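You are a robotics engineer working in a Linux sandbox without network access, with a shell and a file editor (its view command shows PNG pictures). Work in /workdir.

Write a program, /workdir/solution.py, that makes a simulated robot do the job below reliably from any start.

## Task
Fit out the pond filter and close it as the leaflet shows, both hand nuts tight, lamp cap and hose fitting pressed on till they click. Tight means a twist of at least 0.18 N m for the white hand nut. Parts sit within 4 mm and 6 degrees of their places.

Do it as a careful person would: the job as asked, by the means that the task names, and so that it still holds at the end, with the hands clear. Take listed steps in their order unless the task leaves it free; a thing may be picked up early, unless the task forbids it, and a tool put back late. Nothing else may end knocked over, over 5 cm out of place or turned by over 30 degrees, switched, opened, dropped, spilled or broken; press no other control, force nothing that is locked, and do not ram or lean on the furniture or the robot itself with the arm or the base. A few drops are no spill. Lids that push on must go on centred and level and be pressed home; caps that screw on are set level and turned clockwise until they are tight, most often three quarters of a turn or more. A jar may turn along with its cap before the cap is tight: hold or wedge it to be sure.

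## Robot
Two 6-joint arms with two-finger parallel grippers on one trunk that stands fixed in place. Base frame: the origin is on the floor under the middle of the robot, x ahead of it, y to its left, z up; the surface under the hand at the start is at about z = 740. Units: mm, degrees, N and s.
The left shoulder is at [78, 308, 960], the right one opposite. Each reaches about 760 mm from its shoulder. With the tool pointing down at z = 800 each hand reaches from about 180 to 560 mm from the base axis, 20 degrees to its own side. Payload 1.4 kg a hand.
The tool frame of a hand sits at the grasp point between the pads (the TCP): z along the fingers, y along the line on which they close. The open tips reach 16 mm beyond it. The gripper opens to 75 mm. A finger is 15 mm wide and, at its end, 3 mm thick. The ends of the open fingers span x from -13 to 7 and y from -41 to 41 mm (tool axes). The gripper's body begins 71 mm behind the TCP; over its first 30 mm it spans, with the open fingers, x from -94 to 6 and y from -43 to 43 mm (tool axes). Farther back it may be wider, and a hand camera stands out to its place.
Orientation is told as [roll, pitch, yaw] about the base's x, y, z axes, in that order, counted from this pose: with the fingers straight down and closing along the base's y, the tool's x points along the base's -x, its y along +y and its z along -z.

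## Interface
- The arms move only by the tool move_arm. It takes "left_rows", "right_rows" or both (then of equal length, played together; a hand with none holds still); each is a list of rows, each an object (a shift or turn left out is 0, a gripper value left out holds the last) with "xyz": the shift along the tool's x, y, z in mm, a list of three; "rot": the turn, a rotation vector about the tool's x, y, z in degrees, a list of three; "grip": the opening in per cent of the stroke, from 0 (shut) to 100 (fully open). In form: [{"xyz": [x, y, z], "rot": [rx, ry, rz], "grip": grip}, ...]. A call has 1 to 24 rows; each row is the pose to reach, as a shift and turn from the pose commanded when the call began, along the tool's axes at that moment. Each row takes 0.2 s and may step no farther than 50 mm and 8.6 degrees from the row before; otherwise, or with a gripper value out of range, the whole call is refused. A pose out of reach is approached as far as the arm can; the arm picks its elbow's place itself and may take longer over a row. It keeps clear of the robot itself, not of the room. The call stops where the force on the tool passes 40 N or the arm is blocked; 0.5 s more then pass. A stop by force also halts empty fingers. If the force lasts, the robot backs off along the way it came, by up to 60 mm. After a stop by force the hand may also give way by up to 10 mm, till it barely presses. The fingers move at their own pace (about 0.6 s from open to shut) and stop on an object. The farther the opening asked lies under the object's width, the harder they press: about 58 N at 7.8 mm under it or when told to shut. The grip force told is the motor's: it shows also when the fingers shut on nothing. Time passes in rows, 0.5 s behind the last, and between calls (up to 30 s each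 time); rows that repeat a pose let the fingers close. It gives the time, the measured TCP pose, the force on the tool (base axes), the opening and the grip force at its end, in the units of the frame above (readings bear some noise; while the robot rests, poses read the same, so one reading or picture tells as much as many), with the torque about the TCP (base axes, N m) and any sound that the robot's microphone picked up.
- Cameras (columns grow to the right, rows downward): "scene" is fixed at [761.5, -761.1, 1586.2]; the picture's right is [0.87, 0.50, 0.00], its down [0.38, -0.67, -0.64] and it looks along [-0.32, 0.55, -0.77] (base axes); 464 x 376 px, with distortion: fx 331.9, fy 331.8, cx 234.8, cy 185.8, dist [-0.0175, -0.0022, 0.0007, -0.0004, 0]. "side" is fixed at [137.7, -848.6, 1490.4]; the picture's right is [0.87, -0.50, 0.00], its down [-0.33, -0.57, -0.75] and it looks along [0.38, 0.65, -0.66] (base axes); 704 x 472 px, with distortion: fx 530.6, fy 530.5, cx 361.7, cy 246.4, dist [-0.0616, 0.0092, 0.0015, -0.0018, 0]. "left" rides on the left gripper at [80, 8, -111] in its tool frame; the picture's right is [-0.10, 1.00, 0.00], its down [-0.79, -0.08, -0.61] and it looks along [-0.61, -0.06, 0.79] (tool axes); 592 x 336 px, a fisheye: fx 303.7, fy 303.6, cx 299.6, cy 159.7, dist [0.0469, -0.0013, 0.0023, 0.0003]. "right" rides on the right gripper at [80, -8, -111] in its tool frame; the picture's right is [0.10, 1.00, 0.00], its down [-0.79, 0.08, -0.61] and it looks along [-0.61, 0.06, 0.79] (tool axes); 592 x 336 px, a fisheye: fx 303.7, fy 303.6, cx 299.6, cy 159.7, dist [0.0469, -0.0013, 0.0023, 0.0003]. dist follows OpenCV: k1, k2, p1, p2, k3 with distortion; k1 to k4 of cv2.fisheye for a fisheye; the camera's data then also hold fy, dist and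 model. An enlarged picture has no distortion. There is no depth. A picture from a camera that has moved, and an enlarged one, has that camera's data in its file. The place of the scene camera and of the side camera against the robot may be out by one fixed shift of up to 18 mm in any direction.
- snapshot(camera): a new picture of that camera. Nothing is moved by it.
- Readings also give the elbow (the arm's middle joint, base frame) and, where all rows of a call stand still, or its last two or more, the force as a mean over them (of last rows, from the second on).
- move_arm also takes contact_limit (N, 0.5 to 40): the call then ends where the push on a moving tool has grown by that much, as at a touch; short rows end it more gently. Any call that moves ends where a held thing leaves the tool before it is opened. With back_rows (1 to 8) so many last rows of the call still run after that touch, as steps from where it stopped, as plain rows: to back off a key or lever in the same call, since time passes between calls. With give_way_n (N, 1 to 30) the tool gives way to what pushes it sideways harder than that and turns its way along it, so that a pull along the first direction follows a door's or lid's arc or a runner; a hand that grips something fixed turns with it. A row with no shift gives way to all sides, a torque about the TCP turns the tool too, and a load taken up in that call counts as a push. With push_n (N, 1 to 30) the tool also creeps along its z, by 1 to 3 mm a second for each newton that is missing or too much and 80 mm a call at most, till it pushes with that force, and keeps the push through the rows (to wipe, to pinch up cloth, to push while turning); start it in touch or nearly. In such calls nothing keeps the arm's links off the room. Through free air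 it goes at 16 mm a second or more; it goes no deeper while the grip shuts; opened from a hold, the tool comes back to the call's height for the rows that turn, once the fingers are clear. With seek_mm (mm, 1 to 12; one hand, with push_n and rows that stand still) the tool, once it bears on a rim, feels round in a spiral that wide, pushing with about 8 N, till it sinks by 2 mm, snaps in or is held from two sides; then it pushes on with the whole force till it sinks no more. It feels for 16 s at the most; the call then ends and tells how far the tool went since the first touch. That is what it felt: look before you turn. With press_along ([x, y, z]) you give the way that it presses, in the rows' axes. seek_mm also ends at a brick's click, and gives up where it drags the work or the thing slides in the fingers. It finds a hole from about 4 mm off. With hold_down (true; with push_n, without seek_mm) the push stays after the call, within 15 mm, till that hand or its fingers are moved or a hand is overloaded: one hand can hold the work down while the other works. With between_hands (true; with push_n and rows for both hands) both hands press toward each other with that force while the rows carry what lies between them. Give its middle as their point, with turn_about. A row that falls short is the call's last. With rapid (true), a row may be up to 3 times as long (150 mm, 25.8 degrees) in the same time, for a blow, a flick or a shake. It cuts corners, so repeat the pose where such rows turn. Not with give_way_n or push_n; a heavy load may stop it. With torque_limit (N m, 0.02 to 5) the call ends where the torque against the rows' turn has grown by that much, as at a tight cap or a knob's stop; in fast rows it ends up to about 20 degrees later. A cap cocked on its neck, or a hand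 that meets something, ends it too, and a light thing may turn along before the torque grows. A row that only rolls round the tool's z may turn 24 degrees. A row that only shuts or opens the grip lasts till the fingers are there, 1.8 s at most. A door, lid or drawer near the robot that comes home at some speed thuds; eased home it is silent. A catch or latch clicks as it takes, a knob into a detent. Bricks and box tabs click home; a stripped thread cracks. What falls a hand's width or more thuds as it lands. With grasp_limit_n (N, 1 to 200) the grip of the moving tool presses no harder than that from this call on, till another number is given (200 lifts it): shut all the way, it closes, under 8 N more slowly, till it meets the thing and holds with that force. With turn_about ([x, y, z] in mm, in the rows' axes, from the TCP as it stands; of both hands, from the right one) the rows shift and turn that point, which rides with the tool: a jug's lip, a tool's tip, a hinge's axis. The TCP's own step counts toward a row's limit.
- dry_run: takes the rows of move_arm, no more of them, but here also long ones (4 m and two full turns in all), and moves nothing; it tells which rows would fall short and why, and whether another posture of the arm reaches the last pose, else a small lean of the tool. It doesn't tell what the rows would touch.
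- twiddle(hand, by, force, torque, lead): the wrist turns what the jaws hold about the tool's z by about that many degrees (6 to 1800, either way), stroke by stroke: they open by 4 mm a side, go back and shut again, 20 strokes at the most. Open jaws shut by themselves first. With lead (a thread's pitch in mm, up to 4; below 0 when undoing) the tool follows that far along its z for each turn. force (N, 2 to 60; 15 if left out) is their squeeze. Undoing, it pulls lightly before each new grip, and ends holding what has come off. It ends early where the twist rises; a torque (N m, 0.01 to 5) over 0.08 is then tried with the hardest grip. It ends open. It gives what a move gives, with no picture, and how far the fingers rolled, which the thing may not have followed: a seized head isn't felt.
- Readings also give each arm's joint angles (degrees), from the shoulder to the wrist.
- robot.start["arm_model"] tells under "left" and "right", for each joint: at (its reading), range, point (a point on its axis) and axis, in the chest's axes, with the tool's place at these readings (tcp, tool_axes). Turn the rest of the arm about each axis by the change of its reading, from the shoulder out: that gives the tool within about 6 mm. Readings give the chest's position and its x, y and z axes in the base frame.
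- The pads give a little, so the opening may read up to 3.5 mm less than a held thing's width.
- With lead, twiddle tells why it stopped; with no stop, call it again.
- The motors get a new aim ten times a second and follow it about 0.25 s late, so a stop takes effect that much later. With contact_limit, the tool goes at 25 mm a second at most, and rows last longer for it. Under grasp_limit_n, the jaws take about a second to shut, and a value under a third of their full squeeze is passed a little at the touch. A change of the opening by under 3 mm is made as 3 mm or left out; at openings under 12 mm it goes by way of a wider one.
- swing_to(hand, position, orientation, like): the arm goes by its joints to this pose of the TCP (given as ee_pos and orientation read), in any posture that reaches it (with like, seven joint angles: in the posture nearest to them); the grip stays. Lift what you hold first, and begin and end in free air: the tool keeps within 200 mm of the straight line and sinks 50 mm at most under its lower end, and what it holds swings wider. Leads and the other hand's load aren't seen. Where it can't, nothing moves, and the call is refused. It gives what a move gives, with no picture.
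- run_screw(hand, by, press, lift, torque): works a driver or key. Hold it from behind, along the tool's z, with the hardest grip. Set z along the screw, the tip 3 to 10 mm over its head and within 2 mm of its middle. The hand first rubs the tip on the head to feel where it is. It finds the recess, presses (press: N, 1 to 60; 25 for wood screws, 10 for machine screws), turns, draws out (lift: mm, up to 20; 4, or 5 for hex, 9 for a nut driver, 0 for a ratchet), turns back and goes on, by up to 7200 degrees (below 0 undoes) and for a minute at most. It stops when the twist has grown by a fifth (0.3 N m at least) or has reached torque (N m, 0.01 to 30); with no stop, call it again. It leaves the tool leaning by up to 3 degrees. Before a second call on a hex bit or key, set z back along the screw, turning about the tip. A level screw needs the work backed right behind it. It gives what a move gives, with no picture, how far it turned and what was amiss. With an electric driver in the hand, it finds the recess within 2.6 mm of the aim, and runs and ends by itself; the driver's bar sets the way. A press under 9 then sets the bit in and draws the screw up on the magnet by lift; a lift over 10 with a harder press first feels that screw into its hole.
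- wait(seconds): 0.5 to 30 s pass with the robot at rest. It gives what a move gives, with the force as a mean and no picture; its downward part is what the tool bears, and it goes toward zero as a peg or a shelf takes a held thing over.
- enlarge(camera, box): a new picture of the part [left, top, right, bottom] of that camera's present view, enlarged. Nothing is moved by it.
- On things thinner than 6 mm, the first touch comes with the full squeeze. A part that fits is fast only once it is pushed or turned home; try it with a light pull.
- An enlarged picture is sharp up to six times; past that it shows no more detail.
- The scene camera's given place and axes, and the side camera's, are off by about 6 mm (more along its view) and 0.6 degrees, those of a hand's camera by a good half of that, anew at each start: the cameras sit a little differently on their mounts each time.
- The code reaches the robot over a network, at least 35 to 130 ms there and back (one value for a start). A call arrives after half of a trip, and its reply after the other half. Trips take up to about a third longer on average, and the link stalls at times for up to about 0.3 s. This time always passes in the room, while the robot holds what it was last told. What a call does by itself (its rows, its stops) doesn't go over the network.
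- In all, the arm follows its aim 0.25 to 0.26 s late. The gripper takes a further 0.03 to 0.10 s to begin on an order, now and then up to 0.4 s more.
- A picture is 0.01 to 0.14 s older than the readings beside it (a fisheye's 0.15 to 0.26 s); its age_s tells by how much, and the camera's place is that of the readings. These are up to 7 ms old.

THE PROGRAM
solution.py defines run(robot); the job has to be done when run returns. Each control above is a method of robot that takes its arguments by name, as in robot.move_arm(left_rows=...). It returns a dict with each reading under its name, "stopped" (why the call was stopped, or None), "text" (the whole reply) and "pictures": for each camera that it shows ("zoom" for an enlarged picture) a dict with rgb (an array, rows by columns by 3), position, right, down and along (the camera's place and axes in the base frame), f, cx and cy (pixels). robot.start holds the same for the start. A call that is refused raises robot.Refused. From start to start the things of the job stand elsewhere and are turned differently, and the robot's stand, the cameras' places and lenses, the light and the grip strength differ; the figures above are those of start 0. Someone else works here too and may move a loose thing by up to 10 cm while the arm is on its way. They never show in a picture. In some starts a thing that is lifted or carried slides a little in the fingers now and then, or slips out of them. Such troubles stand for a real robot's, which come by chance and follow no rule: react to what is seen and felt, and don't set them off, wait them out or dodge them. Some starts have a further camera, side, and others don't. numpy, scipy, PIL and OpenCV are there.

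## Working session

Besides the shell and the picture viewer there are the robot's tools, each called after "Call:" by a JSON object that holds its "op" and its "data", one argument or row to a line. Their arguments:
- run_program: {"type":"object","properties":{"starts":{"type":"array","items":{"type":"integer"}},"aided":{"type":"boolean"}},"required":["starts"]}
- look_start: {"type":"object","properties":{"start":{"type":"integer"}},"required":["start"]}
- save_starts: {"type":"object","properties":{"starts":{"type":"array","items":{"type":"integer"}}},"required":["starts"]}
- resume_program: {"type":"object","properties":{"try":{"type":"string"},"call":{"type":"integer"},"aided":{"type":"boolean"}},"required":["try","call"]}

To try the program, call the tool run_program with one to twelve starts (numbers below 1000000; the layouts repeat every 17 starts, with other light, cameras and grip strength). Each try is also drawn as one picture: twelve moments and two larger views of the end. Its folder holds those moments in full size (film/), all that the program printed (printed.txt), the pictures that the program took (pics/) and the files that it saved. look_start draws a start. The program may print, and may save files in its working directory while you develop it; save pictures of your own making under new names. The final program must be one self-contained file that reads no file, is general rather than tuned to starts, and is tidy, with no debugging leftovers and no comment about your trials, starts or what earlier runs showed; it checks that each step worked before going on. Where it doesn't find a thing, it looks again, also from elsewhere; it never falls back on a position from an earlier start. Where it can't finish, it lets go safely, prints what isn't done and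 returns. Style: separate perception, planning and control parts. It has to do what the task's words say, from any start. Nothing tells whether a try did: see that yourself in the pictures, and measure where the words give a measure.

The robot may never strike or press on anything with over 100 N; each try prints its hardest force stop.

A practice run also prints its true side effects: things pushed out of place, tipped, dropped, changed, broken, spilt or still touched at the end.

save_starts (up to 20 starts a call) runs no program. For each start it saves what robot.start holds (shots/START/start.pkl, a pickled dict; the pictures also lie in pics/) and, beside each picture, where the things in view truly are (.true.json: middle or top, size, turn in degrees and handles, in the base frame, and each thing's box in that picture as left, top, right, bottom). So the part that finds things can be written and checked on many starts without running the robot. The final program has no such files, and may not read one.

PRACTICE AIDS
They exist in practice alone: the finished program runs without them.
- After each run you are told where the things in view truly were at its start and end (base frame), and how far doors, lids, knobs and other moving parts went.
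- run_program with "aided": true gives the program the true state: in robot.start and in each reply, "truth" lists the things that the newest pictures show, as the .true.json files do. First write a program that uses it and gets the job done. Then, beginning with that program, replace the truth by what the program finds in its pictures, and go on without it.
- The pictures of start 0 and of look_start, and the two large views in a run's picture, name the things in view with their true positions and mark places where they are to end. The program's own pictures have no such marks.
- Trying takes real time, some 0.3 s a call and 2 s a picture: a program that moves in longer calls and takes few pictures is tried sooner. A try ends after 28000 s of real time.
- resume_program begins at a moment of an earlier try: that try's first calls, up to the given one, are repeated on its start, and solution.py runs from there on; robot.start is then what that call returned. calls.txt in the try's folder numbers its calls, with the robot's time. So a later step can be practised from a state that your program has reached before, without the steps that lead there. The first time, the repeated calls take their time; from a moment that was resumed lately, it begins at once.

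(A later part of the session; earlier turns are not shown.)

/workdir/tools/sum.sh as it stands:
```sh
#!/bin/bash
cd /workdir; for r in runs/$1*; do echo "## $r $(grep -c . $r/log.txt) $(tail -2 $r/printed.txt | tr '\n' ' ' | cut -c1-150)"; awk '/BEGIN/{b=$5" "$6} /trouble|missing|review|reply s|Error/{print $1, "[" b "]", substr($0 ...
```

Call:
{"op": "run_program", "data": {
  "starts": [23,24,25,26,27,28,29,30,31]
}}

```text
start 23: the program ran to its end; ended at 2183 s after 1147 calls; force stops 0; side effects: none; picture: runs/030_start23/film.png
truly, at the start (base frame, mm): filter tank middle [481.0, -54.0, 804.0], turned -91.0 degrees; yellow divider middle [258.0, 19.0, 792.0], turned 31.0 degrees; white divider middle [295.0, 42.0, 792.0], turned 31.0 degrees; grey standpipe middle [608.0, 69.0, 784.0], turned 35.0 degrees; orange cartridge middle [483.0, 418.0, 786.0], turned -65.0 degrees; purple cartridge middle [257.0, 313.0, 786.0], turned -115.0 degrees; blue filter pad middle [406.0, 260.0, 787.0], turned -93.0 degrees; red filter pad middle [491.0, 163.0, 787.0], turned 95.0 degrees; green filter pad middle [618.0, 398.0, 787.0], turned 155.0 degrees; black filter brush middle [400.0, 408.0, 786.0], turned 147.0 degrees; black filter brush middle [302.0, 177.0, 786.0], turned -16.0 degrees; black filter brush middle [604.0, 241.0, 786.0], turned -164.0 degrees; green filter lid middle [438.0, -326.0, 755.0], turned 0.0 degrees; ultraviolet lamp middle [332.0, -64.0, 801.0], turned -59.0 degrees; white hand nut middle [467.0, -510.0, 749.0], turned -147.0 degrees; white hand nut middle [448.0, -594.0, 749.0], turned -39.0 degrees
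truly, at the end (base frame, mm): filter tank middle [480.0, -54.0, 804.0], turned -92.0 degrees; yellow divider middle [483.0, 10.0, 792.0], turned 88.0 degrees; white divider middle [480.0, -95.0, 792.0], turned -92.0 degrees; grey standpipe middle [478.0, -138.0, 792.0], turned -43.0 degrees; orange cartridge middle [432.0, -136.0, 794.0], turned 129.0 degrees; purple cartridge middle [522.0, -140.0, 794.0], turned 153.0 degrees; blue filter pad middle [483.0, -9.0, 795.0], turned -92.0 degrees; red filter pad middle [481.0, -42.0, 795.0], turned 87.0 degrees; green filter pad middle [481.0, -76.0, 795.0], turned 88.0 degrees; black filter brush middle [484.0, 41.0, 794.0], turned 130.0 degrees; black filter brush middle [529.0, 39.0, 794.0], turned 11.0 degrees; black filter brush middle [439.0, 43.0, 794.0], turned -167.0 degrees; green filter lid middle [480.0, -53.0, 863.0], turned -92.0 degrees; ultraviolet lamp middle [477.0, -137.0, 826.0], turned 88.0 degrees; white hand nut middle [486.0, 88.0, 862.0], turned -85.0 degrees; white hand nut middle [475.0, -196.0, 862.0], turned 5.0 degrees
The filter is fitted out and closed.
done 17 calls 1147 cpu 127

start 24: the program ran to its end; ended at 2333 s after 1198 calls; force stops 0; side effects: none; picture: runs/030_start24/film.png
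truly, at the start (base frame, mm): filter tank middle [409.0, 46.0, 804.0], turned -87.0 degrees; yellow divider middle [212.0, 75.0, 792.0], turned -7.0 degrees; white divider middle [256.0, 69.0, 792.0], turned -7.0 degrees; grey standpipe middle [512.0, 274.0, 784.0], turned 79.0 degrees; orange cartridge middle [648.0, 379.0, 786.0], turned -154.0 degrees; purple cartridge middle [639.0, 288.0, 786.0], turned -18.0 degrees; blue filter pad middle [231.0, 318.0, 787.0], turned 3.0 degrees; red filter pad middle [546.0, 446.0, 787.0], turned 10.0 degrees; green filter pad middle [403.0, 495.0, 787.0], turned 104.0 degrees; black filter brush middle [421.0, 261.0, 786.0], turned -35.0 degrees; black filter brush middle [348.0, 262.0, 786.0], turned -92.0 degrees; black filter brush middle [363.0, 361.0, 786.0], turned -86.0 degrees; green filter lid middle [410.0, -272.0, 755.0], turned 0.0 degrees; ultraviolet lamp middle [218.0, -37.0, 801.0], turned -97.0 degrees; white hand nut middle [477.0, -428.0, 749.0], turned 66.0 degrees; white hand nut middle [230.0, -409.0, 749.0], turned 118.0 degrees
truly, at the end (base frame, mm): filter tank middle [410.0, 46.0, 804.0], turned -87.0 degrees; yellow divider middle [406.0, 110.0, 792.0], turned 93.0 degrees; white divider middle [411.0, 5.0, 792.0], turned -87.0 degrees; grey standpipe middle [414.0, -37.0, 792.0], turned -9.0 degrees; purple cartridge middle [460.0, -35.0, 794.0], turned -15.0 degrees; blue filter pad middle [409.0, 90.0, 795.0], turned -87.0 degrees; red filter pad middle [410.0, 57.0, 795.0], turned -87.0 degrees; green filter pad middle [412.0, 26.0, 795.0], turned 93.0 degrees; black filter brush middle [359.0, 138.0, 794.0], turned -77.0 degrees; black filter brush middle [449.0, 144.0, 794.0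], turned -165.0 degrees; black filter brush middle [404.0, 141.0, 794.0], turned -174.0 degrees; green filter lid middle [409.0, 47.0, 863.0], turned -87.0 degrees; ultraviolet lamp middle [414.0, -37.0, 826.0], turned -27.0 degrees; white hand nut middle [402.0, 188.0, 862.0], turned 99.0 degrees; white hand nut middle [417.0, -96.0, 862.0], turned 141.0 degrees; purple lamp cap middle [414.0, -37.0, 869.0], turned 73.0 degrees
The filter is fitted out and closed.
done 17 calls 1198 cpu 163

start 25: the program ran to its end; ended at 485 s after 265 calls; force stops 0; side effects: none; picture: runs/030_start25/film.png
truly, at the start (base frame, mm): filter tank middle [523.0, 46.0, 804.0], turned 93.0 degrees; yellow divider middle [305.0, 106.0, 792.0], turned -23.0 degrees; white divider middle [345.0, 89.0, 792.0], turned -23.0 degrees; grey standpipe middle [362.0, 379.0, 784.0], turned -32.0 degrees; orange cartridge middle [446.0, 320.0, 786.0], turned -163.0 degrees; purple cartridge middle [364.0, 258.0, 786.0], turned 41.0 degrees; blue filter pad middle [549.0, 368.0, 787.0], turned 173.0 degrees; red filter pad middle [305.0, 435.0, 787.0], turned -86.0 degrees; green filter pad middle [612.0, 245.0, 787.0], turned -98.0 degrees; black filter brush middle [424.0, 464.0, 786.0], turned -51.0 degrees; black filter brush middle [623.0, 369.0, 786.0], turned -175.0 degrees; black filter brush middle [687.0, 426.0, 786.0], turned 156.0 degrees; green filter lid middle [401.0, -300.0, 755.0], turned 2.0 degrees; ultraviolet lamp middle [282.0, -4.0, 801.0], turned -113.0 degrees; white hand nut middle [469.0, -159.0, 749.0], turned 16.0 degrees; white hand nut middle [619.0, -419.0, 749.0], turned -166.0 degrees
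truly, at the end (base frame, mm): filter tank middle [523.0, 46.0, 804.0], turned 93.0 degrees; yellow divider middle [526.0, -18.0, 792.0], turned -87.0 degrees; white divider middle [521.0, 87.0, 792.0], turned 93.0 degrees; grey standpipe middle [362.0, 379.0, 784.0], turned -32.0 degrees; orange cartridge middle [446.0, 320.0, 786.0], turned -163.0 degrees; purple cartridge middle [364.0, 258.0, 786.0], turned 41.0 degrees; blue filter pad middle [549.0, 368.0, 787.0], turned 173.0 degrees; red filter pad middle [305.0, 435.0, 787.0], turned -86.0 degrees; green filter pad middle [612.0, 245.0, 787.0], turned -98.0 degrees; black filter brush middle [528.0, -49.0, 794.0], turned -109.0 degrees; black filter brush middle [573.0, -47.0, 794.0], turned 173.0 degrees; black filter brush middle [483.0, -52.0, 794.0], turned 70.0 degrees; green filter lid middle [401.0, -300.0, 755.0], turned 2.0 degrees; ultraviolet lamp middle [281.0, -4.0, 801.0], turned -112.0 degrees; white hand nut middle [469.0, -159.0, 749.0], turned 16.0 degrees; white hand nut middle [619.0, -419.0, 749.0], turned -166.0 degrees
Stopped: the blue pad is out of reach. Not done: blue pad, red pad, green pad, standpipe, purple cartridge, orange cartridge, lid, nut 1, nut 2, lamp, hose fitting, lamp cap.
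done 5 calls 265 cpu 67

start 26: the program ran to its end; ended at 2549 s after 1299 calls; force stops 0; side effects: none; picture: runs/030_start26/film.png
truly, at the start (base frame, mm): filter tank middle [494.0, 55.0, 804.0], turned -100.0 degrees; yellow divider middle [227.0, 111.0, 792.0], turned -6.0 degrees; white divider middle [271.0, 106.0, 792.0], turned -6.0 degrees; grey standpipe middle [471.0, 393.0, 784.0], turned -131.0 degrees; orange cartridge middle [349.0, 177.0, 786.0], turned -101.0 degrees; purple cartridge middle [394.0, 294.0, 786.0], turned 29.0 degrees; blue filter pad middle [542.0, 288.0, 787.0], turned -75.0 degrees; red filter pad middle [262.0, 507.0, 787.0], turned -78.0 degrees; green filter pad middle [570.0, 449.0, 787.0], turned -32.0 degrees; black filter brush middle [256.0, 262.0, 786.0], turned 140.0 degrees; black filter brush middle [249.0, 433.0, 786.0], turned -17.0 degrees; black filter brush middle [385.0, 502.0, 786.0], turned -177.0 degrees; green filter lid middle [405.0, -214.0, 755.0], turned 1.0 degrees; ultraviolet lamp middle [235.0, -1.0, 801.0], turned -96.0 degrees; white hand nut middle [538.0, -422.0, 749.0], turned -64.0 degrees; white hand nut middle [398.0, -391.0, 749.0], turned 80.0 degrees
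truly, at the end (base frame, mm): filter tank middle [494.0, 55.0, 804.0], turned -100.0 degrees; yellow divider middle [505.0, 118.0, 792.0], turned 80.0 degrees; white divider middle [487.0, 15.0, 792.0], turned 80.0 degrees; grey standpipe middle [480.0, -27.0, 792.0], turned -169.0 degrees; orange cartridge middle [435.0, -20.0, 794.0], turned -94.0 degrees; purple cartridge middle [524.0, -35.0, 794.0], turned -54.0 degrees; blue filter pad middle [503.0, 99.0, 795.0], turned -100.0 degrees; red filter pad middle [495.0, 68.0, 795.0], turned -100.0 degrees; green filter pad middle [491.0, 35.0, 795.0], turned -100.0 degrees; black filter brush middle [554.0, 141.0, 794.0], turned 177.0 degrees; black filter brush middle [466.0, 157.0, 794.0], turned -70.0 degrees; black filter brush middle [509.0, 149.0, 794.0], turned 145.0 degrees; green filter lid middle [494.0, 55.0, 863.0], turned -100.0 degrees; ultraviolet lamp middle [480.0, -28.0, 826.0], turned -158.0 degrees; white hand nut middle [469.0, -85.0, 862.0], turned -51.0 degrees; white hand nut middle [518.0, 195.0, 862.0], turned 88.0 degrees
The filter is fitted out and closed.
done 17 calls 1299 cpu 147

start 27: the program ran to its end; ended at 2311 s after 1169 calls; force stops 0; side effects: none; picture: runs/030_start27/film.png
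truly, at the start (base frame, mm): filter tank middle [410.0, -86.0, 804.0], turned -91.0 degrees; yellow divider middle [236.0, -8.0, 792.0], turned -3.0 degrees; white divider middle [280.0, -10.0, 792.0], turned -3.0 degrees; grey standpipe middle [595.0, 189.0, 784.0], turned 157.0 degrees; orange cartridge middle [206.0, 366.0, 786.0], turned 56.0 degrees; purple cartridge middle [415.0, 375.0, 786.0], turned 169.0 degrees; blue filter pad middle [541.0, 327.0, 787.0], turned 48.0 degrees; red filter pad middle [561.0, 45.0, 787.0], turned -171.0 degrees; green filter pad middle [479.0, 192.0, 787.0], turned -106.0 degrees; black filter brush middle [575.0, -184.0, 786.0], turned -165.0 degrees; black filter brush middle [336.0, 259.0, 786.0], turned -172.0 degrees; black filter brush middle [308.0, 167.0, 786.0], turned 174.0 degrees; green filter lid middle [435.0, -363.0, 755.0], turned 2.0 degrees; ultraviolet lamp middle [250.0, -119.0, 801.0], turned -93.0 degrees; white hand nut middle [309.0, -590.0, 749.0], turned -2.0 degrees; white hand nut middle [288.0, -532.0, 749.0], turned 115.0 degrees
truly, at the end (base frame, mm): filter tank middle [410.0, -85.0, 804.0], turned -91.0 degrees; yellow divider middle [412.0, -21.0, 792.0], turned -91.0 degrees; white divider middle [410.0, -126.0, 792.0], turned -91.0 degrees; orange cartridge middle [364.0, -169.0, 794.0], turned -142.0 degrees; purple cartridge middle [454.0, -170.0, 794.0], turned 47.0 degrees; blue filter pad middle [410.0, -40.0, 795.0], turned 89.0 degrees; red filter pad middle [411.0, -73.0, 795.0], turned 89.0 degrees; green filter pad middle [410.0, -106.0, 795.0], turned 89.0 degrees; black filter brush middle [412.0, 10.0, 794.0], turned 177.0 degrees; black filter brush middle [457.0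, 8.0, 794.0], turned -162.0 degrees; black filter brush middle [367.0, 11.0, 794.0], turned -159.0 degrees; green filter lid middle [411.0, -86.0, 863.0], turned -91.0 degrees; ultraviolet lamp middle [409.0, -170.0, 826.0], turned -121.0 degrees; white hand nut middle [408.0, -227.0, 862.0], turned 49.0 degrees; white hand nut middle [412.0, 57.0, 862.0], turned -171.0 degrees; purple lamp cap middle [486.0, -537.0, 756.0], turned -99.0 degrees
Stopped: the hose fitting could not be fitted. Not done: hose fitting, lamp cap.
done 15 calls 1169 cpu 201

start 28: the program ran to its end; ended at 2286 s after 1201 calls; force stops 0; side effects: none; picture: runs/030_start28/film.png
truly, at the start (base frame, mm): filter tank middle [402.0, 72.0, 804.0], turned -93.0 degrees; yellow divider middle [224.0, 50.0, 792.0], turned 3.0 degrees; white divider middle [268.0, 53.0, 792.0], turned 3.0 degrees; grey standpipe middle [238.0, 249.0, 784.0], turned -97.0 degrees; orange cartridge middle [477.0, 503.0, 786.0], turned -152.0 degrees; purple cartridge middle [617.0, 489.0, 786.0], turned -88.0 degrees; blue filter pad middle [470.0, 386.0, 787.0], turned -76.0 degrees; red filter pad middle [560.0, 89.0, 787.0], turned -164.0 degrees; green filter pad middle [375.0, 286.0, 787.0], turned -97.0 degrees; black filter brush middle [668.0, 331.0, 786.0], turned 179.0 degrees; black filter brush middle [230.0, 411.0, 786.0], turned 173.0 degrees; black filter brush middle [327.0, 524.0, 786.0], turned -171.0 degrees; green filter lid middle [388.0, -199.0, 755.0], turned 3.0 degrees; ultraviolet lamp middle [250.0, -58.0, 801.0], turned -87.0 degrees; white hand nut middle [499.0, -467.0, 749.0], turned 154.0 degrees; white hand nut middle [385.0, -360.0, 749.0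], turned -128.0 degrees
truly, at the end (base frame, mm): filter tank middle [402.0, 72.0, 804.0], turned -93.0 degrees; yellow divider middle [406.0, 135.0, 792.0], turned 87.0 degrees; white divider middle [401.0, 30.0, 792.0], turned 87.0 degrees; grey standpipe middle [399.0, -13.0, 792.0], turned -147.0 degrees; orange cartridge middle [354.0, -10.0, 794.0], turned 159.0 degrees; purple cartridge middle [444.0, -15.0, 794.0], turned -107.0 degrees; blue filter pad middle [405.0, 115.0, 795.0], turned -92.0 degrees; red filter pad middle [404.0, 82.0, 795.0], turned -93.0 degrees; green filter pad middle [403.0, 49.0, 795.0], turned -93.0 degrees; black filter brush middle [362.0, 168.0, 794.0], turned 172.0 degrees; black filter brush middle [452.0, 164.0, 794.0], turned 49.0 degrees; black filter brush middle [406.0, 167.0, 794.0], turned 79.0 degrees; green filter lid middle [401.0, 71.0, 863.0], turned -93.0 degrees; ultraviolet lamp middle [398.0, -13.0, 826.0], turned -3.0 degrees; white hand nut middle [409.0, 213.0, 862.0], turned -170.0 degrees; white hand nut middle [396.0, -70.0, 862.0], turned -85.0 degrees
The filter is fitted out and closed.
done 17 calls 1201 cpu 148

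start 29: the program ran to its end; ended at 2157 s after 1081 calls; force stops 0; side effects: none; picture: runs/030_start29/film.png
truly, at the start (base frame, mm): filter tank middle [454.0, 83.0, 804.0], turned -88.0 degrees; yellow divider middle [255.0, 87.0, 792.0], turned 17.0 degrees; white divider middle [297.0, 100.0, 792.0], turned 17.0 degrees; grey standpipe middle [366.0, 632.0, 784.0], turned -160.0 degrees; orange cartridge middle [503.0, 309.0, 786.0], turned 138.0 degrees; purple cartridge middle [435.0, 483.0, 786.0], turned -92.0 degrees; blue filter pad middle [592.0, 511.0, 787.0], turned -33.0 degrees; red filter pad middle [304.0, 318.0, 787.0], turned 57.0 degrees; green filter pad middle [619.0, 159.0, 787.0], turned -10.0 degrees; black filter brush middle [617.0, 321.0, 786.0], turned -99.0 degrees; black filter brush middle [268.0, 423.0, 786.0], turned -105.0 degrees; black filter brush middle [302.0, 525.0, 786.0], turned -109.0 degrees; green filter lid middle [453.0, -192.0, 755.0], turned -6.0 degrees; ultraviolet lamp middle [308.0, -12.0, 801.0], turned -73.0 degrees; white hand nut middle [216.0, -320.0, 749.0], turned 74.0 degrees; white hand nut middle [475.0, -404.0, 749.0], turned -115.0 degrees
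truly, at the end (base frame, mm): filter tank middle [453.0, 83.0, 804.0], turned -88.0 degrees; yellow divider middle [451.0, 146.0, 792.0], turned 92.0 degrees; white divider middle [455.0, 42.0, 792.0], turned 92.0 degrees; grey standpipe middle [457.0, -1.0, 792.0], turned 97.0 degrees; orange cartridge middle [412.0, -2.0, 794.0], turned 140.0 degrees; purple cartridge middle [501.0, 0.0, 794.0], turned -136.0 degrees; blue filter pad middle [452.0, 127.0, 795.0], turned -88.0 degrees; red filter pad middle [454.0, 93.0, 795.0], turned 92.0 degrees; green filter pad middle [455.0, 61.0, 795.0], turned -88.0 degrees; black filter brush middle [495.0, 179.0, 794.0], turned -97.0 degrees; black filter brush middle [406.0, 176.0, 794.0], turned -134.0 degrees; black filter brush middle [450.0, 177.0, 794.0], turned 147.0 degrees; green filter lid middle [453.0, 83.0, 863.0], turned -88.0 degrees; ultraviolet lamp middle [456.0, -1.0, 826.0], turned -57.0 degrees; white hand nut middle [449.0, 225.0, 862.0], turned 143.0 degrees; white hand nut middle [458.0, -59.0, 862.0], turned 12.0 degrees
Stopped: the hose fitting is out of reach. Not done: hose fitting, lamp cap.
done 15 calls 1081 cpu 136

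start 30: the program ran to its end; ended at 2322 s after 1200 calls; force stops 0; side effects: none; picture: runs/030_start30/film.png
truly, at the start (base frame, mm): filter tank middle [487.0, -30.0, 804.0], turned -87.0 degrees; yellow divider middle [285.0, 5.0, 792.0], turned 0.0 degrees; white divider middle [329.0, 5.0, 792.0], turned 0.0 degrees; grey standpipe middle [302.0, 179.0, 784.0], turned -14.0 degrees; orange cartridge middle [473.0, 482.0, 786.0], turned -127.0 degrees; purple cartridge middle [399.0, 181.0, 786.0], turned -66.0 degrees; blue filter pad middle [618.0, -5.0, 787.0], turned 169.0 degrees; red filter pad middle [647.0, 277.0, 787.0], turned -163.0 degrees; green filter pad middle [485.0, 263.0, 787.0], turned -165.0 degrees; black filter brush middle [570.0, 221.0, 786.0], turned -109.0 degrees; black filter brush middle [514.0, 413.0, 786.0], turned 75.0 degrees; black filter brush middle [360.0, 416.0, 786.0], turned 88.0 degrees; green filter lid middle [442.0, -310.0, 755.0], turned 1.0 degrees; ultraviolet lamp middle [306.0, -105.0, 801.0], turned -90.0 degrees; white hand nut middle [362.0, -460.0, 749.0], turned -104.0 degrees; white hand nut middle [684.0, -475.0, 749.0], turned -124.0 degrees
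truly, at the end (base frame, mm): filter tank middle [486.0, -30.0, 804.0], turned -87.0 degrees; yellow divider middle [484.0, 34.0, 792.0], turned 93.0 degrees; white divider middle [488.0, -71.0, 792.0], turned -87.0 degrees; grey standpipe middle [490.0, -113.0, 792.0], turned 17.0 degrees; orange cartridge middle [446.0, -116.0, 794.0], turned 175.0 degrees; purple cartridge middle [536.0, -112.0, 794.0], turned -123.0 degrees; blue filter pad middle [484.0, 16.0, 795.0], turned -87.0 degrees; red filter pad middle [487.0, -18.0, 795.0], turned 93.0 degrees; green filter pad middle [488.0, -51.0, 795.0], turned -87.0 degrees; black filter brush middle [526.0, 67.0, 794.0], turned 62.0 degrees; black filter brush middle [482.0, 65.0, 794.0], turned -1.0 degrees; green filter lid middle [486.0, -30.0, 863.0], turned -87.0 degrees; ultraviolet lamp middle [490.0, -114.0, 826.0], turned 79.0 degrees; white hand nut middle [479.0, 112.0, 862.0], turned -40.0 degrees; white hand nut middle [493.0, -171.0, 862.0], turned -126.0 degrees; purple lamp cap middle [490.0, -114.0, 869.0], turned 151.0 degrees
The filter is fitted out and closed.
done 17 calls 1200 cpu 149

start 31: the program ran to its end; ended at 1970 s after 997 calls; force stops 0; side effects: none; picture: runs/030_start31/film.png
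truly, at the start (base frame, mm): filter tank middle [399.0, 6.0, 804.0], turned -89.0 degrees; yellow divider middle [224.0, 59.0, 792.0], turned -8.0 degrees; white divider middle [268.0, 52.0, 792.0], turned -8.0 degrees; grey standpipe middle [328.0, 349.0, 784.0], turned 57.0 degrees; orange cartridge middle [360.0, 242.0, 786.0], turned -51.0 degrees; purple cartridge middle [236.0, 241.0, 786.0], turned 91.0 degrees; blue filter pad middle [494.0, 289.0, 787.0], turned -119.0 degrees; red filter pad middle [548.0, 44.0, 787.0], turned 166.0 degrees; green filter pad middle [419.0, 432.0, 787.0], turned 17.0 degrees; black filter brush middle [497.0, 489.0, 786.0], turned -101.0 degrees; black filter brush middle [339.0, 420.0, 786.0], turned 162.0 degrees; black filter brush middle [605.0, 417.0, 786.0], turned 165.0 degrees; green filter lid middle [363.0, -308.0, 755.0], turned 1.0 degrees; ultraviolet lamp middle [229.0, -53.0, 801.0], turned -98.0 degrees; white hand nut middle [264.0, -531.0, 749.0], turned -108.0 degrees; white hand nut middle [482.0, -539.0, 749.0], turned -159.0 degrees
truly, at the end (base frame, mm): filter tank middle [400.0, 6.0, 804.0], turned -89.0 degrees; yellow divider middle [399.0, 70.0, 792.0], turned 91.0 degrees; white divider middle [401.0, -35.0, 792.0], turned -89.0 degrees; grey standpipe middle [402.0, -78.0, 792.0], turned -31.0 degrees; orange cartridge middle [357.0, -79.0, 794.0], turned -49.0 degrees; purple cartridge middle [446.0, -77.0, 794.0], turned 18.0 degrees; blue filter pad middle [400.0, 51.0, 795.0], turned -89.0 degrees; red filter pad middle [401.0, 18.0, 795.0], turned 91.0 degrees; green filter pad middle [401.0, -15.0, 795.0], turned -89.0 degrees; black filter brush middle [443.0, 101.0, 794.0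], turned 139.0 degrees; black filter brush middle [398.0, 101.0, 794.0], turned 58.0 degrees; black filter brush middle [353.0, 100.0, 794.0], turned 152.0 degrees; green filter lid middle [399.0, 7.0, 863.0], turned -89.0 degrees; ultraviolet lamp middle [401.0, -77.0, 826.0], turned -43.0 degrees; white hand nut middle [402.0, -136.0, 862.0], turned -39.0 degrees; white hand nut middle [397.0, 148.0, 862.0], turned -80.0 degrees
Stopped: the hose fitting is out of reach. Not done: hose fitting, lamp cap.
done 15 calls 997 cpu 136
```

```bash
cd /workdir && ls && wc -l src/*.py && tools/sum.sh 030 220 25
```

```text
__pycache__
backups
dev.json
exp
pics
runs
shots
solution.py
src
start0
tools
view
   102 src/a_head.py
    95 src/a_kinematics.py
   156 src/b_solids.py
    60 src/c_robot.py
   164 src/c_things.py
   295 src/d_vision.py
   146 src/e_filter.py
   156 src/f_map.py
   246 src/g_search.py
   344 src/h_plan.py
    32 src/h_tasks.py
   218 src/i_arm.py
    79 src/j_rig.py
   257 src/k_handling.py
    76 src/k_screwing.py
   143 src/l_job.py
  2569 total
## runs/030_start23 1139 The filter is fitted out and closed. done 17 calls 1147 cpu 127 
## runs/030_start24 1262 The filter is fitted out and closed. done 17 calls 1198 cpu 163 
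231 [brush 2] trouble the brush 2 does not go in
1067 [hose fitting] trouble the hose fitting is not where it was
1071 [hose fitting] review [] [] [np.float64(0.79), np.float64(0.35), np.float64(0.26), np.float64(0.28), np.float64(0.25), np.float64(0.28)] [[  0.2   0.3  -0.9 239.2]
## runs/030_start25 258 Stopped: the blue pad is out of reach. Not done: blue pad, red pad, green pad, standpipe, purple cartridge, orange cartridge, lid, nut 1, nut 2, lamp,
111 [brush 1] trouble the brush 1 is not where it was
115 [brush 1] review [] [0.05] [np.float64(0.73), np.float64(0.32), np.float64(0.12), np.float64(0.27)] [[  1.    0.    0.  679.8]
157 [brush 2] trouble the brush 2 is not where it was
161 [brush 2] review [] [0.05] [np.float64(0.7), np.float64(0.33), np.float64(0.24), np.float64(0.09), np.float64(0.15)] [[  1.    0.    0.  614.8]
168 [brush 2] trouble the brush 2 is not where it was
173 [brush 2] review [] [0.05] [np.float64(0.68), np.float64(0.4), np.float64(0.34), np.float64(0.06), np.float64(0.27)] [[  1.    0.    0.  618. ]
218 [brush 3] trouble the brush 3 is not where it was
223 [brush 3] review [] [0.05] [np.float64(0.73), np.float64(0.29), np.float64(0.11), np.float64(0.26), np.float64(0.1)] [[  1.    0.    0.  417.9]
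## runs/030_start26 1335 The filter is fitted out and closed. done 17 calls 1299 cpu 147 
423 [purple cartridge] trouble the purple cartridge can't be put down as it is held
1185 [hose fitting] trouble the hose fitting is not where it was
1190 [hose fitting] review [] [np.float64(0.06)] [np.float64(0.81), np.float64(0.45), np.float64(0.23), np.float64(0.26), np.float64(0.25), np.float64(0.26)] [[ -0.1   0.9   0.5 296.3]
## runs/030_start27 1192 Stopped: the hose fitting could not be fitted. Not done: hose fitting, lamp cap. done 15 calls 1169 cpu 201 
1097 [hose fitting] trouble the hose fitting is not where it was
1102 [hose fitting] review [] [] [np.float64(0.67), np.float64(0.31), np.float64(0.24), np.float64(0.24), np.float64(0.25), np.float64(0.24)] [[   0.2   -0.6   -0.7  243.2]
1118 [hose fitting] trouble the hose fitting can't be seen in the hand
1121 [hose fitting] trouble the hose fitting can't be seen in the hand
1124 [hose fitting] trouble the hose fitting can't be seen in the hand
1128 [hose fitting] trouble the hose fitting can't be seen in the hand
1131 [hose fitting] trouble the hose fitting can't be seen in the hand
1136 [hose fitting] trouble the hose fitting can't be seen in the hand
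1139 [hose fitting] trouble the hose fitting can't be seen in the hand
1142 [hose fitting] trouble the hose fitting can't be seen in the hand
1146 [hose fitting] trouble the hose fitting can't be seen in the hand
1149 [hose fitting] trouble the hose fitting can't be seen in the hand
1153 [hose fitting] trouble the hose fitting can't be seen in the hand
1156 [hose fitting] trouble the hose fitting can't be seen in the hand
1159 [hose fitting] trouble the hose fitting can't be seen in the hand
## runs/030_start28 1194 The filter is fitted out and closed. done 17 calls 1201 cpu 148 
27 [yellow divider] trouble the yellow divider is not where it was
32 [yellow divider] review [] [np.float64(0.93), np.float64(0.05)] [np.float64(0.83), np.float64(0.82), np.float64(0.05), np.float64(0.83)] [[  1.   -0.    0.  220.5]
36 [yellow divider] trouble the yellow divider is not where it was
40 [yellow divider] review ['rack'] [np.float64(0.93), np.float64(0.05)] [np.float64(0.05), np.float64(0.01), np.float64(0.83), np.float64(0.68), np.float64(0.01), np.float64(0.05), np.float64(0.83), np.float64(0.84)] [[  1.   -0.    0.  22
194 [brush 2] trouble the brush 2 has not stayed in its place
198 [brush 2] review [] [] [np.float64(0.73), np.float64(0.11), np.float64(0.09), np.float64(0.22), np.float64(0.32)] [[  1.    0.    0.  399.5]
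## runs/030_start29 1072 Stopped: the hose fitting is out of reach. Not done: hose fitting, lamp cap. done 15 calls 1081 cpu 136 
24 [] missing ['hose fitting']
## runs/030_start30 1192 The filter is fitted out and closed. done 17 calls 1200 cpu 149 
1094 [hose fitting] trouble the hose fitting is not where it was
1100 [hose fitting] review [] [0.05] [np.float64(0.82), np.float64(0.4), np.float64(0.29), np.float64(0.31), np.float64(0.23), np.float64(0.32)] [[  -0.2    0.2    1.   264.1]
## runs/030_start31 1012 Stopped: the hose fitting is out of reach. Not done: hose fitting, lamp cap. done 15 calls 997 cpu 136 
27 [yellow divider] trouble the yellow divider is not where it was
31 [yellow divider] review [] [np.float64(0.87), np.float64(0.05)] [np.float64(0.84), np.float64(0.59), np.float64(0.83), np.float64(0.36), np.float64(0.13), np.float64(0.27), np.float64(0.47)] [[  1.    0.1   0.  214.8]
```

```bash
cd /workdir && cat src/a_head.py src/c_robot.py src/c_things.py
```

```text
"""Fits out the pond filter and closes it as its leaflet shows.

The file has four parts: the shapes of the things, perception (model fitting in pictures and a
filter that keeps the map and the arms' calibration), planning (grasps and free paths) and
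control (the arms, and the steps of the job). Lengths are in mm, angles in radians.
"""
import collections
import contextlib
import copy
import functools
import itertools

import cv2
import numpy as np
from scipy.sparse.csgraph import dijkstra
from scipy.spatial import ConvexHull
from scipy.spatial.transform import Rotation

# ======================================================================================
# Geometry
# ======================================================================================

DEG = np.pi / 180
X, Y, Z = np.eye(3)
FINGERS_DOWN = np.diag([-1.0, 1.0, -1.0])


def rotation(vector):
    return cv2.Rodrigues(np.array(vector, float))[0]


def rotation_vector(matrix):
    return Rotation.from_matrix(matrix).as_rotvec()


def pose(place=(0, 0, 0), turn=None):
    result = np.eye(4)
    result[:3, 3] = place
    if turn is not None:
        result[:3, :3] = turn
    return result


def upright(place, yaw=0.0):
    return pose(place, rotation(Z * yaw))


def inverse(frame):
    return pose(-frame[:3, :3].T @ frame[:3, 3], frame[:3, :3].T)


def apply(frame, points):
    return np.asarray(points) @ frame[:3, :3].T + frame[:3, 3]


def shifted(frame, shift):
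    return pose(frame[:3, 3] + shift, frame[:3, :3])


def nudged(frame, step):
    """The frame, shifted and turned by a six-vector along its own axes."""
    return frame @ pose(step[:3], rotation(step[3:]))


def step_between(start, end):
    relative = inverse(start) @ end
    return np.r_[relative[:3, 3], rotation_vector(relative[:3, :3])]


def blend(start, end, share):
    turn = rotation_vector(start[:3, :3].T @ end[:3, :3])
    return pose(start[:3, 3] + share * (end[:3, 3] - start[:3, 3]), start[:3, :3] @ rotation(share * turn))


def adjoint(frame):
    """Maps a small step along the frame's axes to the same step along its parent's axes."""
    result = np.kron(np.eye(2), frame[:3, :3])
    result[:3, 3:] = np.cross(frame[:3, 3], frame[:3, :3].T).T
    return result


def unit(vectors):
    return vectors / np.maximum(np.linalg.norm(vectors, axis=-1, keepdims=True), 1e-9)


def yaw_of(frame):
    return np.arctan2(frame[1, 0], frame[0, 0])


def angle_between(a, b):
    return np.arccos(np.clip(unit(a) @ unit(b), -1, 1))


def tool_pose(place, yaw, tilt=0.0):
    """A hand that heads along yaw, its fingers tilted from straight down toward that heading."""
    return pose(place, rotation(Z * yaw) @ rotation(-Y * tilt) @ FINGERS_DOWN)


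def spread(lengths, angles):
    """Covariance of a step, from standard deviations in mm and in degrees."""
    return np.diag(np.r_[np.broadcast_to(lengths, 3), np.broadcast_to(angles, 3) * DEG] ** 2)


# The finger's profile in the tool's axes: z, thickness, and x of its slanted edge.
FINGER = ((16, 2, -5), (13, 2.5, -8), (0, 4.5, -19), (-16, 8.2, -34), (-34, 16, -46), (-50, 22.7, -75), (-62, 24, -94))
FINGER_BACK = 7.0
STROKE, HARDEST_GRIP = 75.0, 200
HAND_WEIGHT_AT = (-40, 0, -130)
PAD_MIDDLE, FINGERTIP = np.array([-2.0, 0.0, 6.0]), np.array([0.0, 0.0, 16.0])


@functools.lru_cache(maxsize=64)
def hand_shape(opening):
    solids = [Box((-94, 9), both(42), (-95, -62), "hand", sharp=False),
              Round(29, (-200, -95), "hand", at(-44), sharp=False),
              Box((-15, 68), both(9), (-128, -118), "hand", sharp=False),
              Box((68, 102), both(22), (-138, -100), "hand", sharp=False)]
    for side in (-1, 1):
        rings = []
        for z, thickness, front in FINGER:
            back, inner = min(FINGER_BACK, 21.6 - z), side * (opening / 2 + 0.1)
            rings.append(np.array([(back, inner, z), (back, inner + side * thickness, z),
                                   (front, inner + side * thickness, z), (front, inner + side * 1.2 * (z < 0), z)]))
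        for lower, upper in zip(rings, rings[1:]):
            lines = [(lower[1], upper[1]), (lower[3], upper[3])] if upper[0, 2] > -60 else []
            tip = [(lower[0], lower[1]), (lower[0], lower[3])] if lower is rings[0] else []
            solids.append(Solid(np.vstack([lower, upper]), "hand", lines + tip))
        solids.append(Box((-94, 9), (side * opening / 2, side * (opening / 2 + 25)), (-74, -60), "hand", sharp=False))
    return Shape(solids)


@functools.lru_cache(maxsize=64)
def hand_balls(opening):
    """Rows of a centre and a radius, in the tool's axes, that together fill the hand."""
    balls = [(x, y, -80, 16) for x in (-80, -56, -32, -6) for y in (-28, 0, 28)]
    balls += [(-44, 0, z, 31) for z in (-108, -135)] + [(-80, 0, -102, 18)]
    balls += [(87, y, -120, 17) for y in both(7)] + [(x, 0, -122, 11) for x in (0, 20, 40, 60)]
    levels, thicknesses, fronts = np.array(FINGER[::-1], float).T
    for z, count in ((14.5, 3), (9, 4), (2, 5), (-6, 5), (-16, 5), (-27, 4), (-40, 4), (-59, 5)):
        radius = np.interp(z, levels, thicknesses) / 2 + 0.3
        for x in np.linspace(np.interp(z, levels, fronts) + radius, FINGER_BACK - radius + 0.5, count):
            balls += [(x, y, z, radius) for y in both(opening / 2 + radius)]
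    return np.array(balls, float)


def rod(start, end, radius, material):
    way = np.subtract(end, start)
    across = unit(np.cross(way, Y))
    frame = pose(start, np.column_stack([across, np.cross(unit(way), across), unit(way)]))
    return Round(radius, (0, np.linalg.norm(way)), material, frame, sharp=False)


# By the number of the joint that carries them: the arm's links as seen, and balls that fill them.
LINK_SHAPES = {1: Shape([rod((0, 0, -30), (0, 0, 300), 38, "any")]),
               2: Shape([rod((-20, 0, 55), (275, 0, 60), 36, "any")]),
               3: Shape([rod((-10, 0, 0), (60, 0, 0), 34, "hand"), rod((74, 0, -30), (74, 0, 98), 34, "hand")])}
LINK_BALLS = {1: np.array([(0, 0, z, 48) for z in (140, 200, 264)], float),
              2: np.array([(x, 0, 60, 42) for x in (20, 65, 110, 155, 200, 245)], float),
              3: np.array([(74, 0, 0, 42), (74, 0, 68, 45)], float)}
TRUNK = Shape([Box((-100, 162), both(420), (793, 857), "hand", sharp=False),
               Round(45, (857, 1700), "hand", sharp=False)]
              + [Round(55, (857, 965), "hand", at(60, y), sharp=False) for y in both(300)])

TABLE_Z, TABLE_SIZE = 740.0, np.array([712.0, 1218.0])
FLOOR, RIM, LID_TOP, THREAD_TOP, STUD_TOP = 8.0, 108.4, 113.4, 121.0, 128.0
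STUD_X, INLET_X, OUTLET_X, ROW_Y = 142.0, -95.0, 84.0, 45.0
DIVIDER_XS = (-64.0, 41.0)
PAD_XS = (-44.5, -11.5, 21.5)
ALONG_X = rotation(Y * 90 * DEG)


def tank_shape():
    solids = [Box(both(125), both(75), (5.2, FLOOR), "tank"),
              Round(13.6, (125, 151), "black", pose((0, 0, 31.2), ALONG_X))]
    marks = [Box(both(75.1), (-75.1, -75), zs, material) for zs, material in (((32, 62), "label"), ((62, 82), "any"))]
    marks += [Round(10.5, (FLOOR, 21.2), "grey", at(OUTLET_X))]
    marks += [Round(radii, zs, "grey", at(INLET_X, y))
              for radii, zs in ((4.05, (FLOOR, 34.6)), ((4.05, 1.85), (34.6, 40.4))) for y in (-ROW_Y, 0, ROW_Y)]
    for side in (-1, 1):
        solids += [Box(both(125), (70 * side, 75 * side), (5.2, 108), "tank"),
                   Box((120 * side, 125 * side), both(75), (5.2, 108), "tank"),
                   Blunt(both(155.9), (72 * side, 78.9 * side), (102.7, 109.2), "tank"),
                   Blunt((122 * side, 155.9 * side), both(78.9), (102.7, 109.2), "tank"),
                   Round(4, (109.2, 127.7), "steel", at(STUD_X * side))]
        ribs = [(x + 4 * way, 1.65, 96) for x in DIVIDER_XS for way in (-1, 1)] + [(-28, 2.6, 80), (5, 2.6, 80)]
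        marks += [Box((x - half, x + half), (64.1 * side, 72 * side), (FLOOR, top), "tank") for x, half, top in ribs]
        marks += [Round(23.9, (FLOOR, 20), "tank", at(OUTLET_X, ROW_Y * side)), mouth(21.4, 20, at(OUTLET_X, ROW_Y * side))]
    return Shape(solids, marks)


def lid_shape():
    return Shape([Box(both(156), both(79), (0, 5), "lid"),
                  Box(both(45), both(7.3), (5, 28.5), "lid"),
                  Round(15, (5, 12.2), "yellow", at(INLET_X)),
                  Round(16, (5, 16), "purple", at(OUTLET_X))],
                 [mouth(10.5, 12.2, at(INLET_X)), mouth(12.5, 16, at(OUTLET_X))]
                 + [mouth(5, 5, at(x)) for x in both(STUD_X)])


def divider_shape(colour, slits):
    return Shape([Box(both(2), both(68.8), (0, 87.8), colour)],
                 [Box(both(2.1), both(52), slits, "any", sharp=False)])


def pad_shape(colour):
    return Shape([Box(both(12.7), both(68), (0, 3.5), "dark"),
                  Box(both(12.8), both(67.8), (3.5, 68.4), colour),
                  Box(both(4.8), both(68.2), (68.4, 72), "dark"),
                  Box(both(4.7), both(19.6), (72, 93), colour + " tab")])


def brush_shape():
    return Shape([Round(19, (0, 3), "black"), Round(18.6, (3, 65), "black", sharp=False), Round(15, (65, 68), "black"),
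                  Round(11, (68, 70), "dark"), Round(7.55, (70, 90.7), "white"), Round((7.55, 6.4), (90.7, 92), "white")])


def cartridge_shape(colour):
    return Shape([Round(21, (0, 8.3), colour), Round(20.7, (8.3, 62), "any", sharp=False),
                  Round(21, (62, 67), colour), Round(8, (67, 90.6), colour)])


def standpipe_shape():
    return Shape([Round(14.9, (0, 87.3), "pipe")], [mouth(10.8, 87.3)])


def lamp_shape():
    return Shape([Round(7, (0, 81.6), "glass"), Round(12, (81.6, 105), "white")])


def nut_shape():
    angles = np.linspace(-22.5, 22.5, 7) * DEG
    radii, ways = 14.25 + 0.75 * np.cos(8 * angles), turns(Z, angles)[:, :, 0]
    rings = [(radii - inset)[:, None] * ways + z * Z for inset, z in ((0, 6), (0, 17), (1.45, 18.5))]
    lobe = Solid(np.vstack(rings + [6 * Z, 18.5 * Z]), "white", [pair for ring in rings for pair in zip(ring, ring[1:])])
    lobes = [lobe.moved(upright((0, 0, 0), yaw)) for yaw in np.arange(0, 360, 45) * DEG]
    return Shape([Round(8.4, (0, 6), "any")] + lobes, [mouth(4.1, 18.5)])


def cap_shape():
    return Shape([Round(19.9, (0, 30), "purple"), Round((19.9, 17.9), (30, 32), "purple")])


def fitting_shape():
    barbs = [Round((11.7, 10.4), zs, "yellow") for zs in ((26.2, 33.2), (33.2, 40.2), (40.2, 48))]
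    return Shape([Round(10, (0, 12), "yellow"), Round(17, (12, 18), "yellow"), Round(10.6, (18, 26.2), "yellow")] + barbs,
                 [mouth(7.2, 0), mouth(7, 48)])


def rack_shape():
    rails = [Box((x + 2.7 * side, x + 10 * side), both(49.8), (7.7, 29.7), "rack") for x in both(22) for side in (-1, 1)]
    return Shape([Box(both(36), (-128, 72), (0, 7.7), "rack"), Round(12.8, (7.7, 33.4), "rack", at(0, -110))] + rails)


def leaflet_shape():
    board = pose((0, 0, 3), rotation(Y * 30 * DEG))
    return Shape([Box((0, 188), both(208.5), (0, 3), "label"), Box((0, 3), both(208.5), (0, 301), "label", board)],
                 [Box((-0.1, 0), both(199), (10, 268), "any", board, sharp=False)])


def table_shape():
    """The table, with its origin on the middle of its top, its two posts and the fence to its left."""
    posts = [Box((295, 356), (545 * side, 609 * side), (0, 1200), "any", sharp=False) for side in (-1, 1)]
    fence = Box((-900, 900), (680, 720), (-700, 1200), "any", sharp=False)
    return Shape([Box(*map(both, TABLE_SIZE / 2), (-30, 0), "wood"), fence] + posts)


BARE_TABLE = Shape([Box((190, 800), both(500), (TABLE_Z - 30, TABLE_Z), "wood", sharp=False)])


# Where the fingers may close on a part: along the y of a frame. With the part's width there, a cost,
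# and how much nearer to their tips than the middle of the pads they take it.
Hold = collections.namedtuple("Hold", "frame width cost retreat", defaults=[0])


class Part:
    """A kind of thing. Its symmetry is the number of turns about its z that leave it the same (0: any)."""

    def __init__(self, shape, symmetry=1, holds=(), squeeze=40, weight=0.4, yaws=None):
        self.weight = weight
        self.shape, self.symmetry, self.holds, self.squeeze, self.yaws = shape, symmetry, holds, squeeze, yaws
        self.twins = np.array([upright((0, 0, 0), yaw) for yaw in np.arange(0, 360, 360 / (symmetry or 24)) * DEG])

    @property
    def rest_numbers(self):
        """Which of its shape's rests it may be found in."""
        return range(len(self.shape.rests) if self.holds else 1)

    def has_heading(self, frame):
        return self.symmetry > 0 or abs(frame[2, 2]) < 0.9

    def distinct_yaws(self, rest, step=10):
        if self.yaws is not None or not self.has_heading(rest):
            return np.zeros(1) if self.yaws is None else self.yaws
        return np.arange(0, 360 / (self.symmetry if abs(rest[2, 2]) > 0.9 else 1), step) * DEG


def on_axis(*rows):
    return [Hold(pose(Z * z), *rest) for z, *rest in rows]


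def job_parts():
    """The things of the job, in the order in which they are best searched for."""
    across = 90 * DEG
    tab = [Hold(upright((0, 0, 85), across), 10, 0), Hold(pose((0, 0, 85)), 40, 1.5)]
    edge = [Hold(upright((0, y, 78), across), 4, abs(y) / 25) for y in (-30, 0, 30)]
    handle = [Hold(upright((x, 0, 19), yaw), 15, abs(x) / 12) for x in (-18, 0, 18) for yaw in (0, np.pi)]
    cage = on_axis((82, 16, 0), (52, 42, 1.5))
    ends = [Hold(pose((0, 0, 24), rotation(X * across)), 48, 2)]
    brush = Part(brush_shape(), 0, on_axis((83, 15, 0)))
    nut = Part(nut_shape(), 8, [Hold(upright((0, 0, z), yaw * DEG), 30, cost + yaw / 30)
                                for z, cost in ((15.5, 0), (18, 0.7)) for yaw in (0, 22.5)])
    return {"table": Part(table_shape()), "tank": Part(tank_shape()), "lid": Part(lid_shape(), 1, handle, 58, 2.2),
            "leaflet": Part(leaflet_shape(), yaws=np.arange(-25, 26, 5) * DEG),
            **{colour + " pad": Part(pad_shape(colour), 2, tab) for colour in ("blue", "red", "green")},
            **{colour + " cartridge": Part(cartridge_shape(colour), 0, cage) for colour in ("orange", "purple")},
            "rack": Part(rack_shape()), "yellow divider": Part(divider_shape("yellow", (6, 42)), 2, edge),
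            "white divider": Part(divider_shape("white", (44, 80)), 2, edge),
            "lamp": Part(lamp_shape(), 0, on_axis((104.5, 24, 0))),
            "brush 1": brush, "brush 2": brush, "brush 3": brush,
            "standpipe": Part(standpipe_shape(), 0, on_axis((78, 30, 0), (55, 30, 1), (33, 30, 1), (10, 30, 1))),
            "lamp cap": Part(cap_shape(), 0, on_axis((20, 40, 0), (13, 40, 0.5))),
            "hose fitting": Part(fitting_shape(), 0, on_axis((33, 23, 0), (39, 23, 0, 4.5), (15, 34, 1), (4, 20, 1)) + ends),
            "nut 1": nut, "nut 2": nut}


IN_RACK = {"yellow divider": (-22, 0, 7.7), "white divider": (22, 0, 7.7), "lamp": (0, -110, 7.7)}
```

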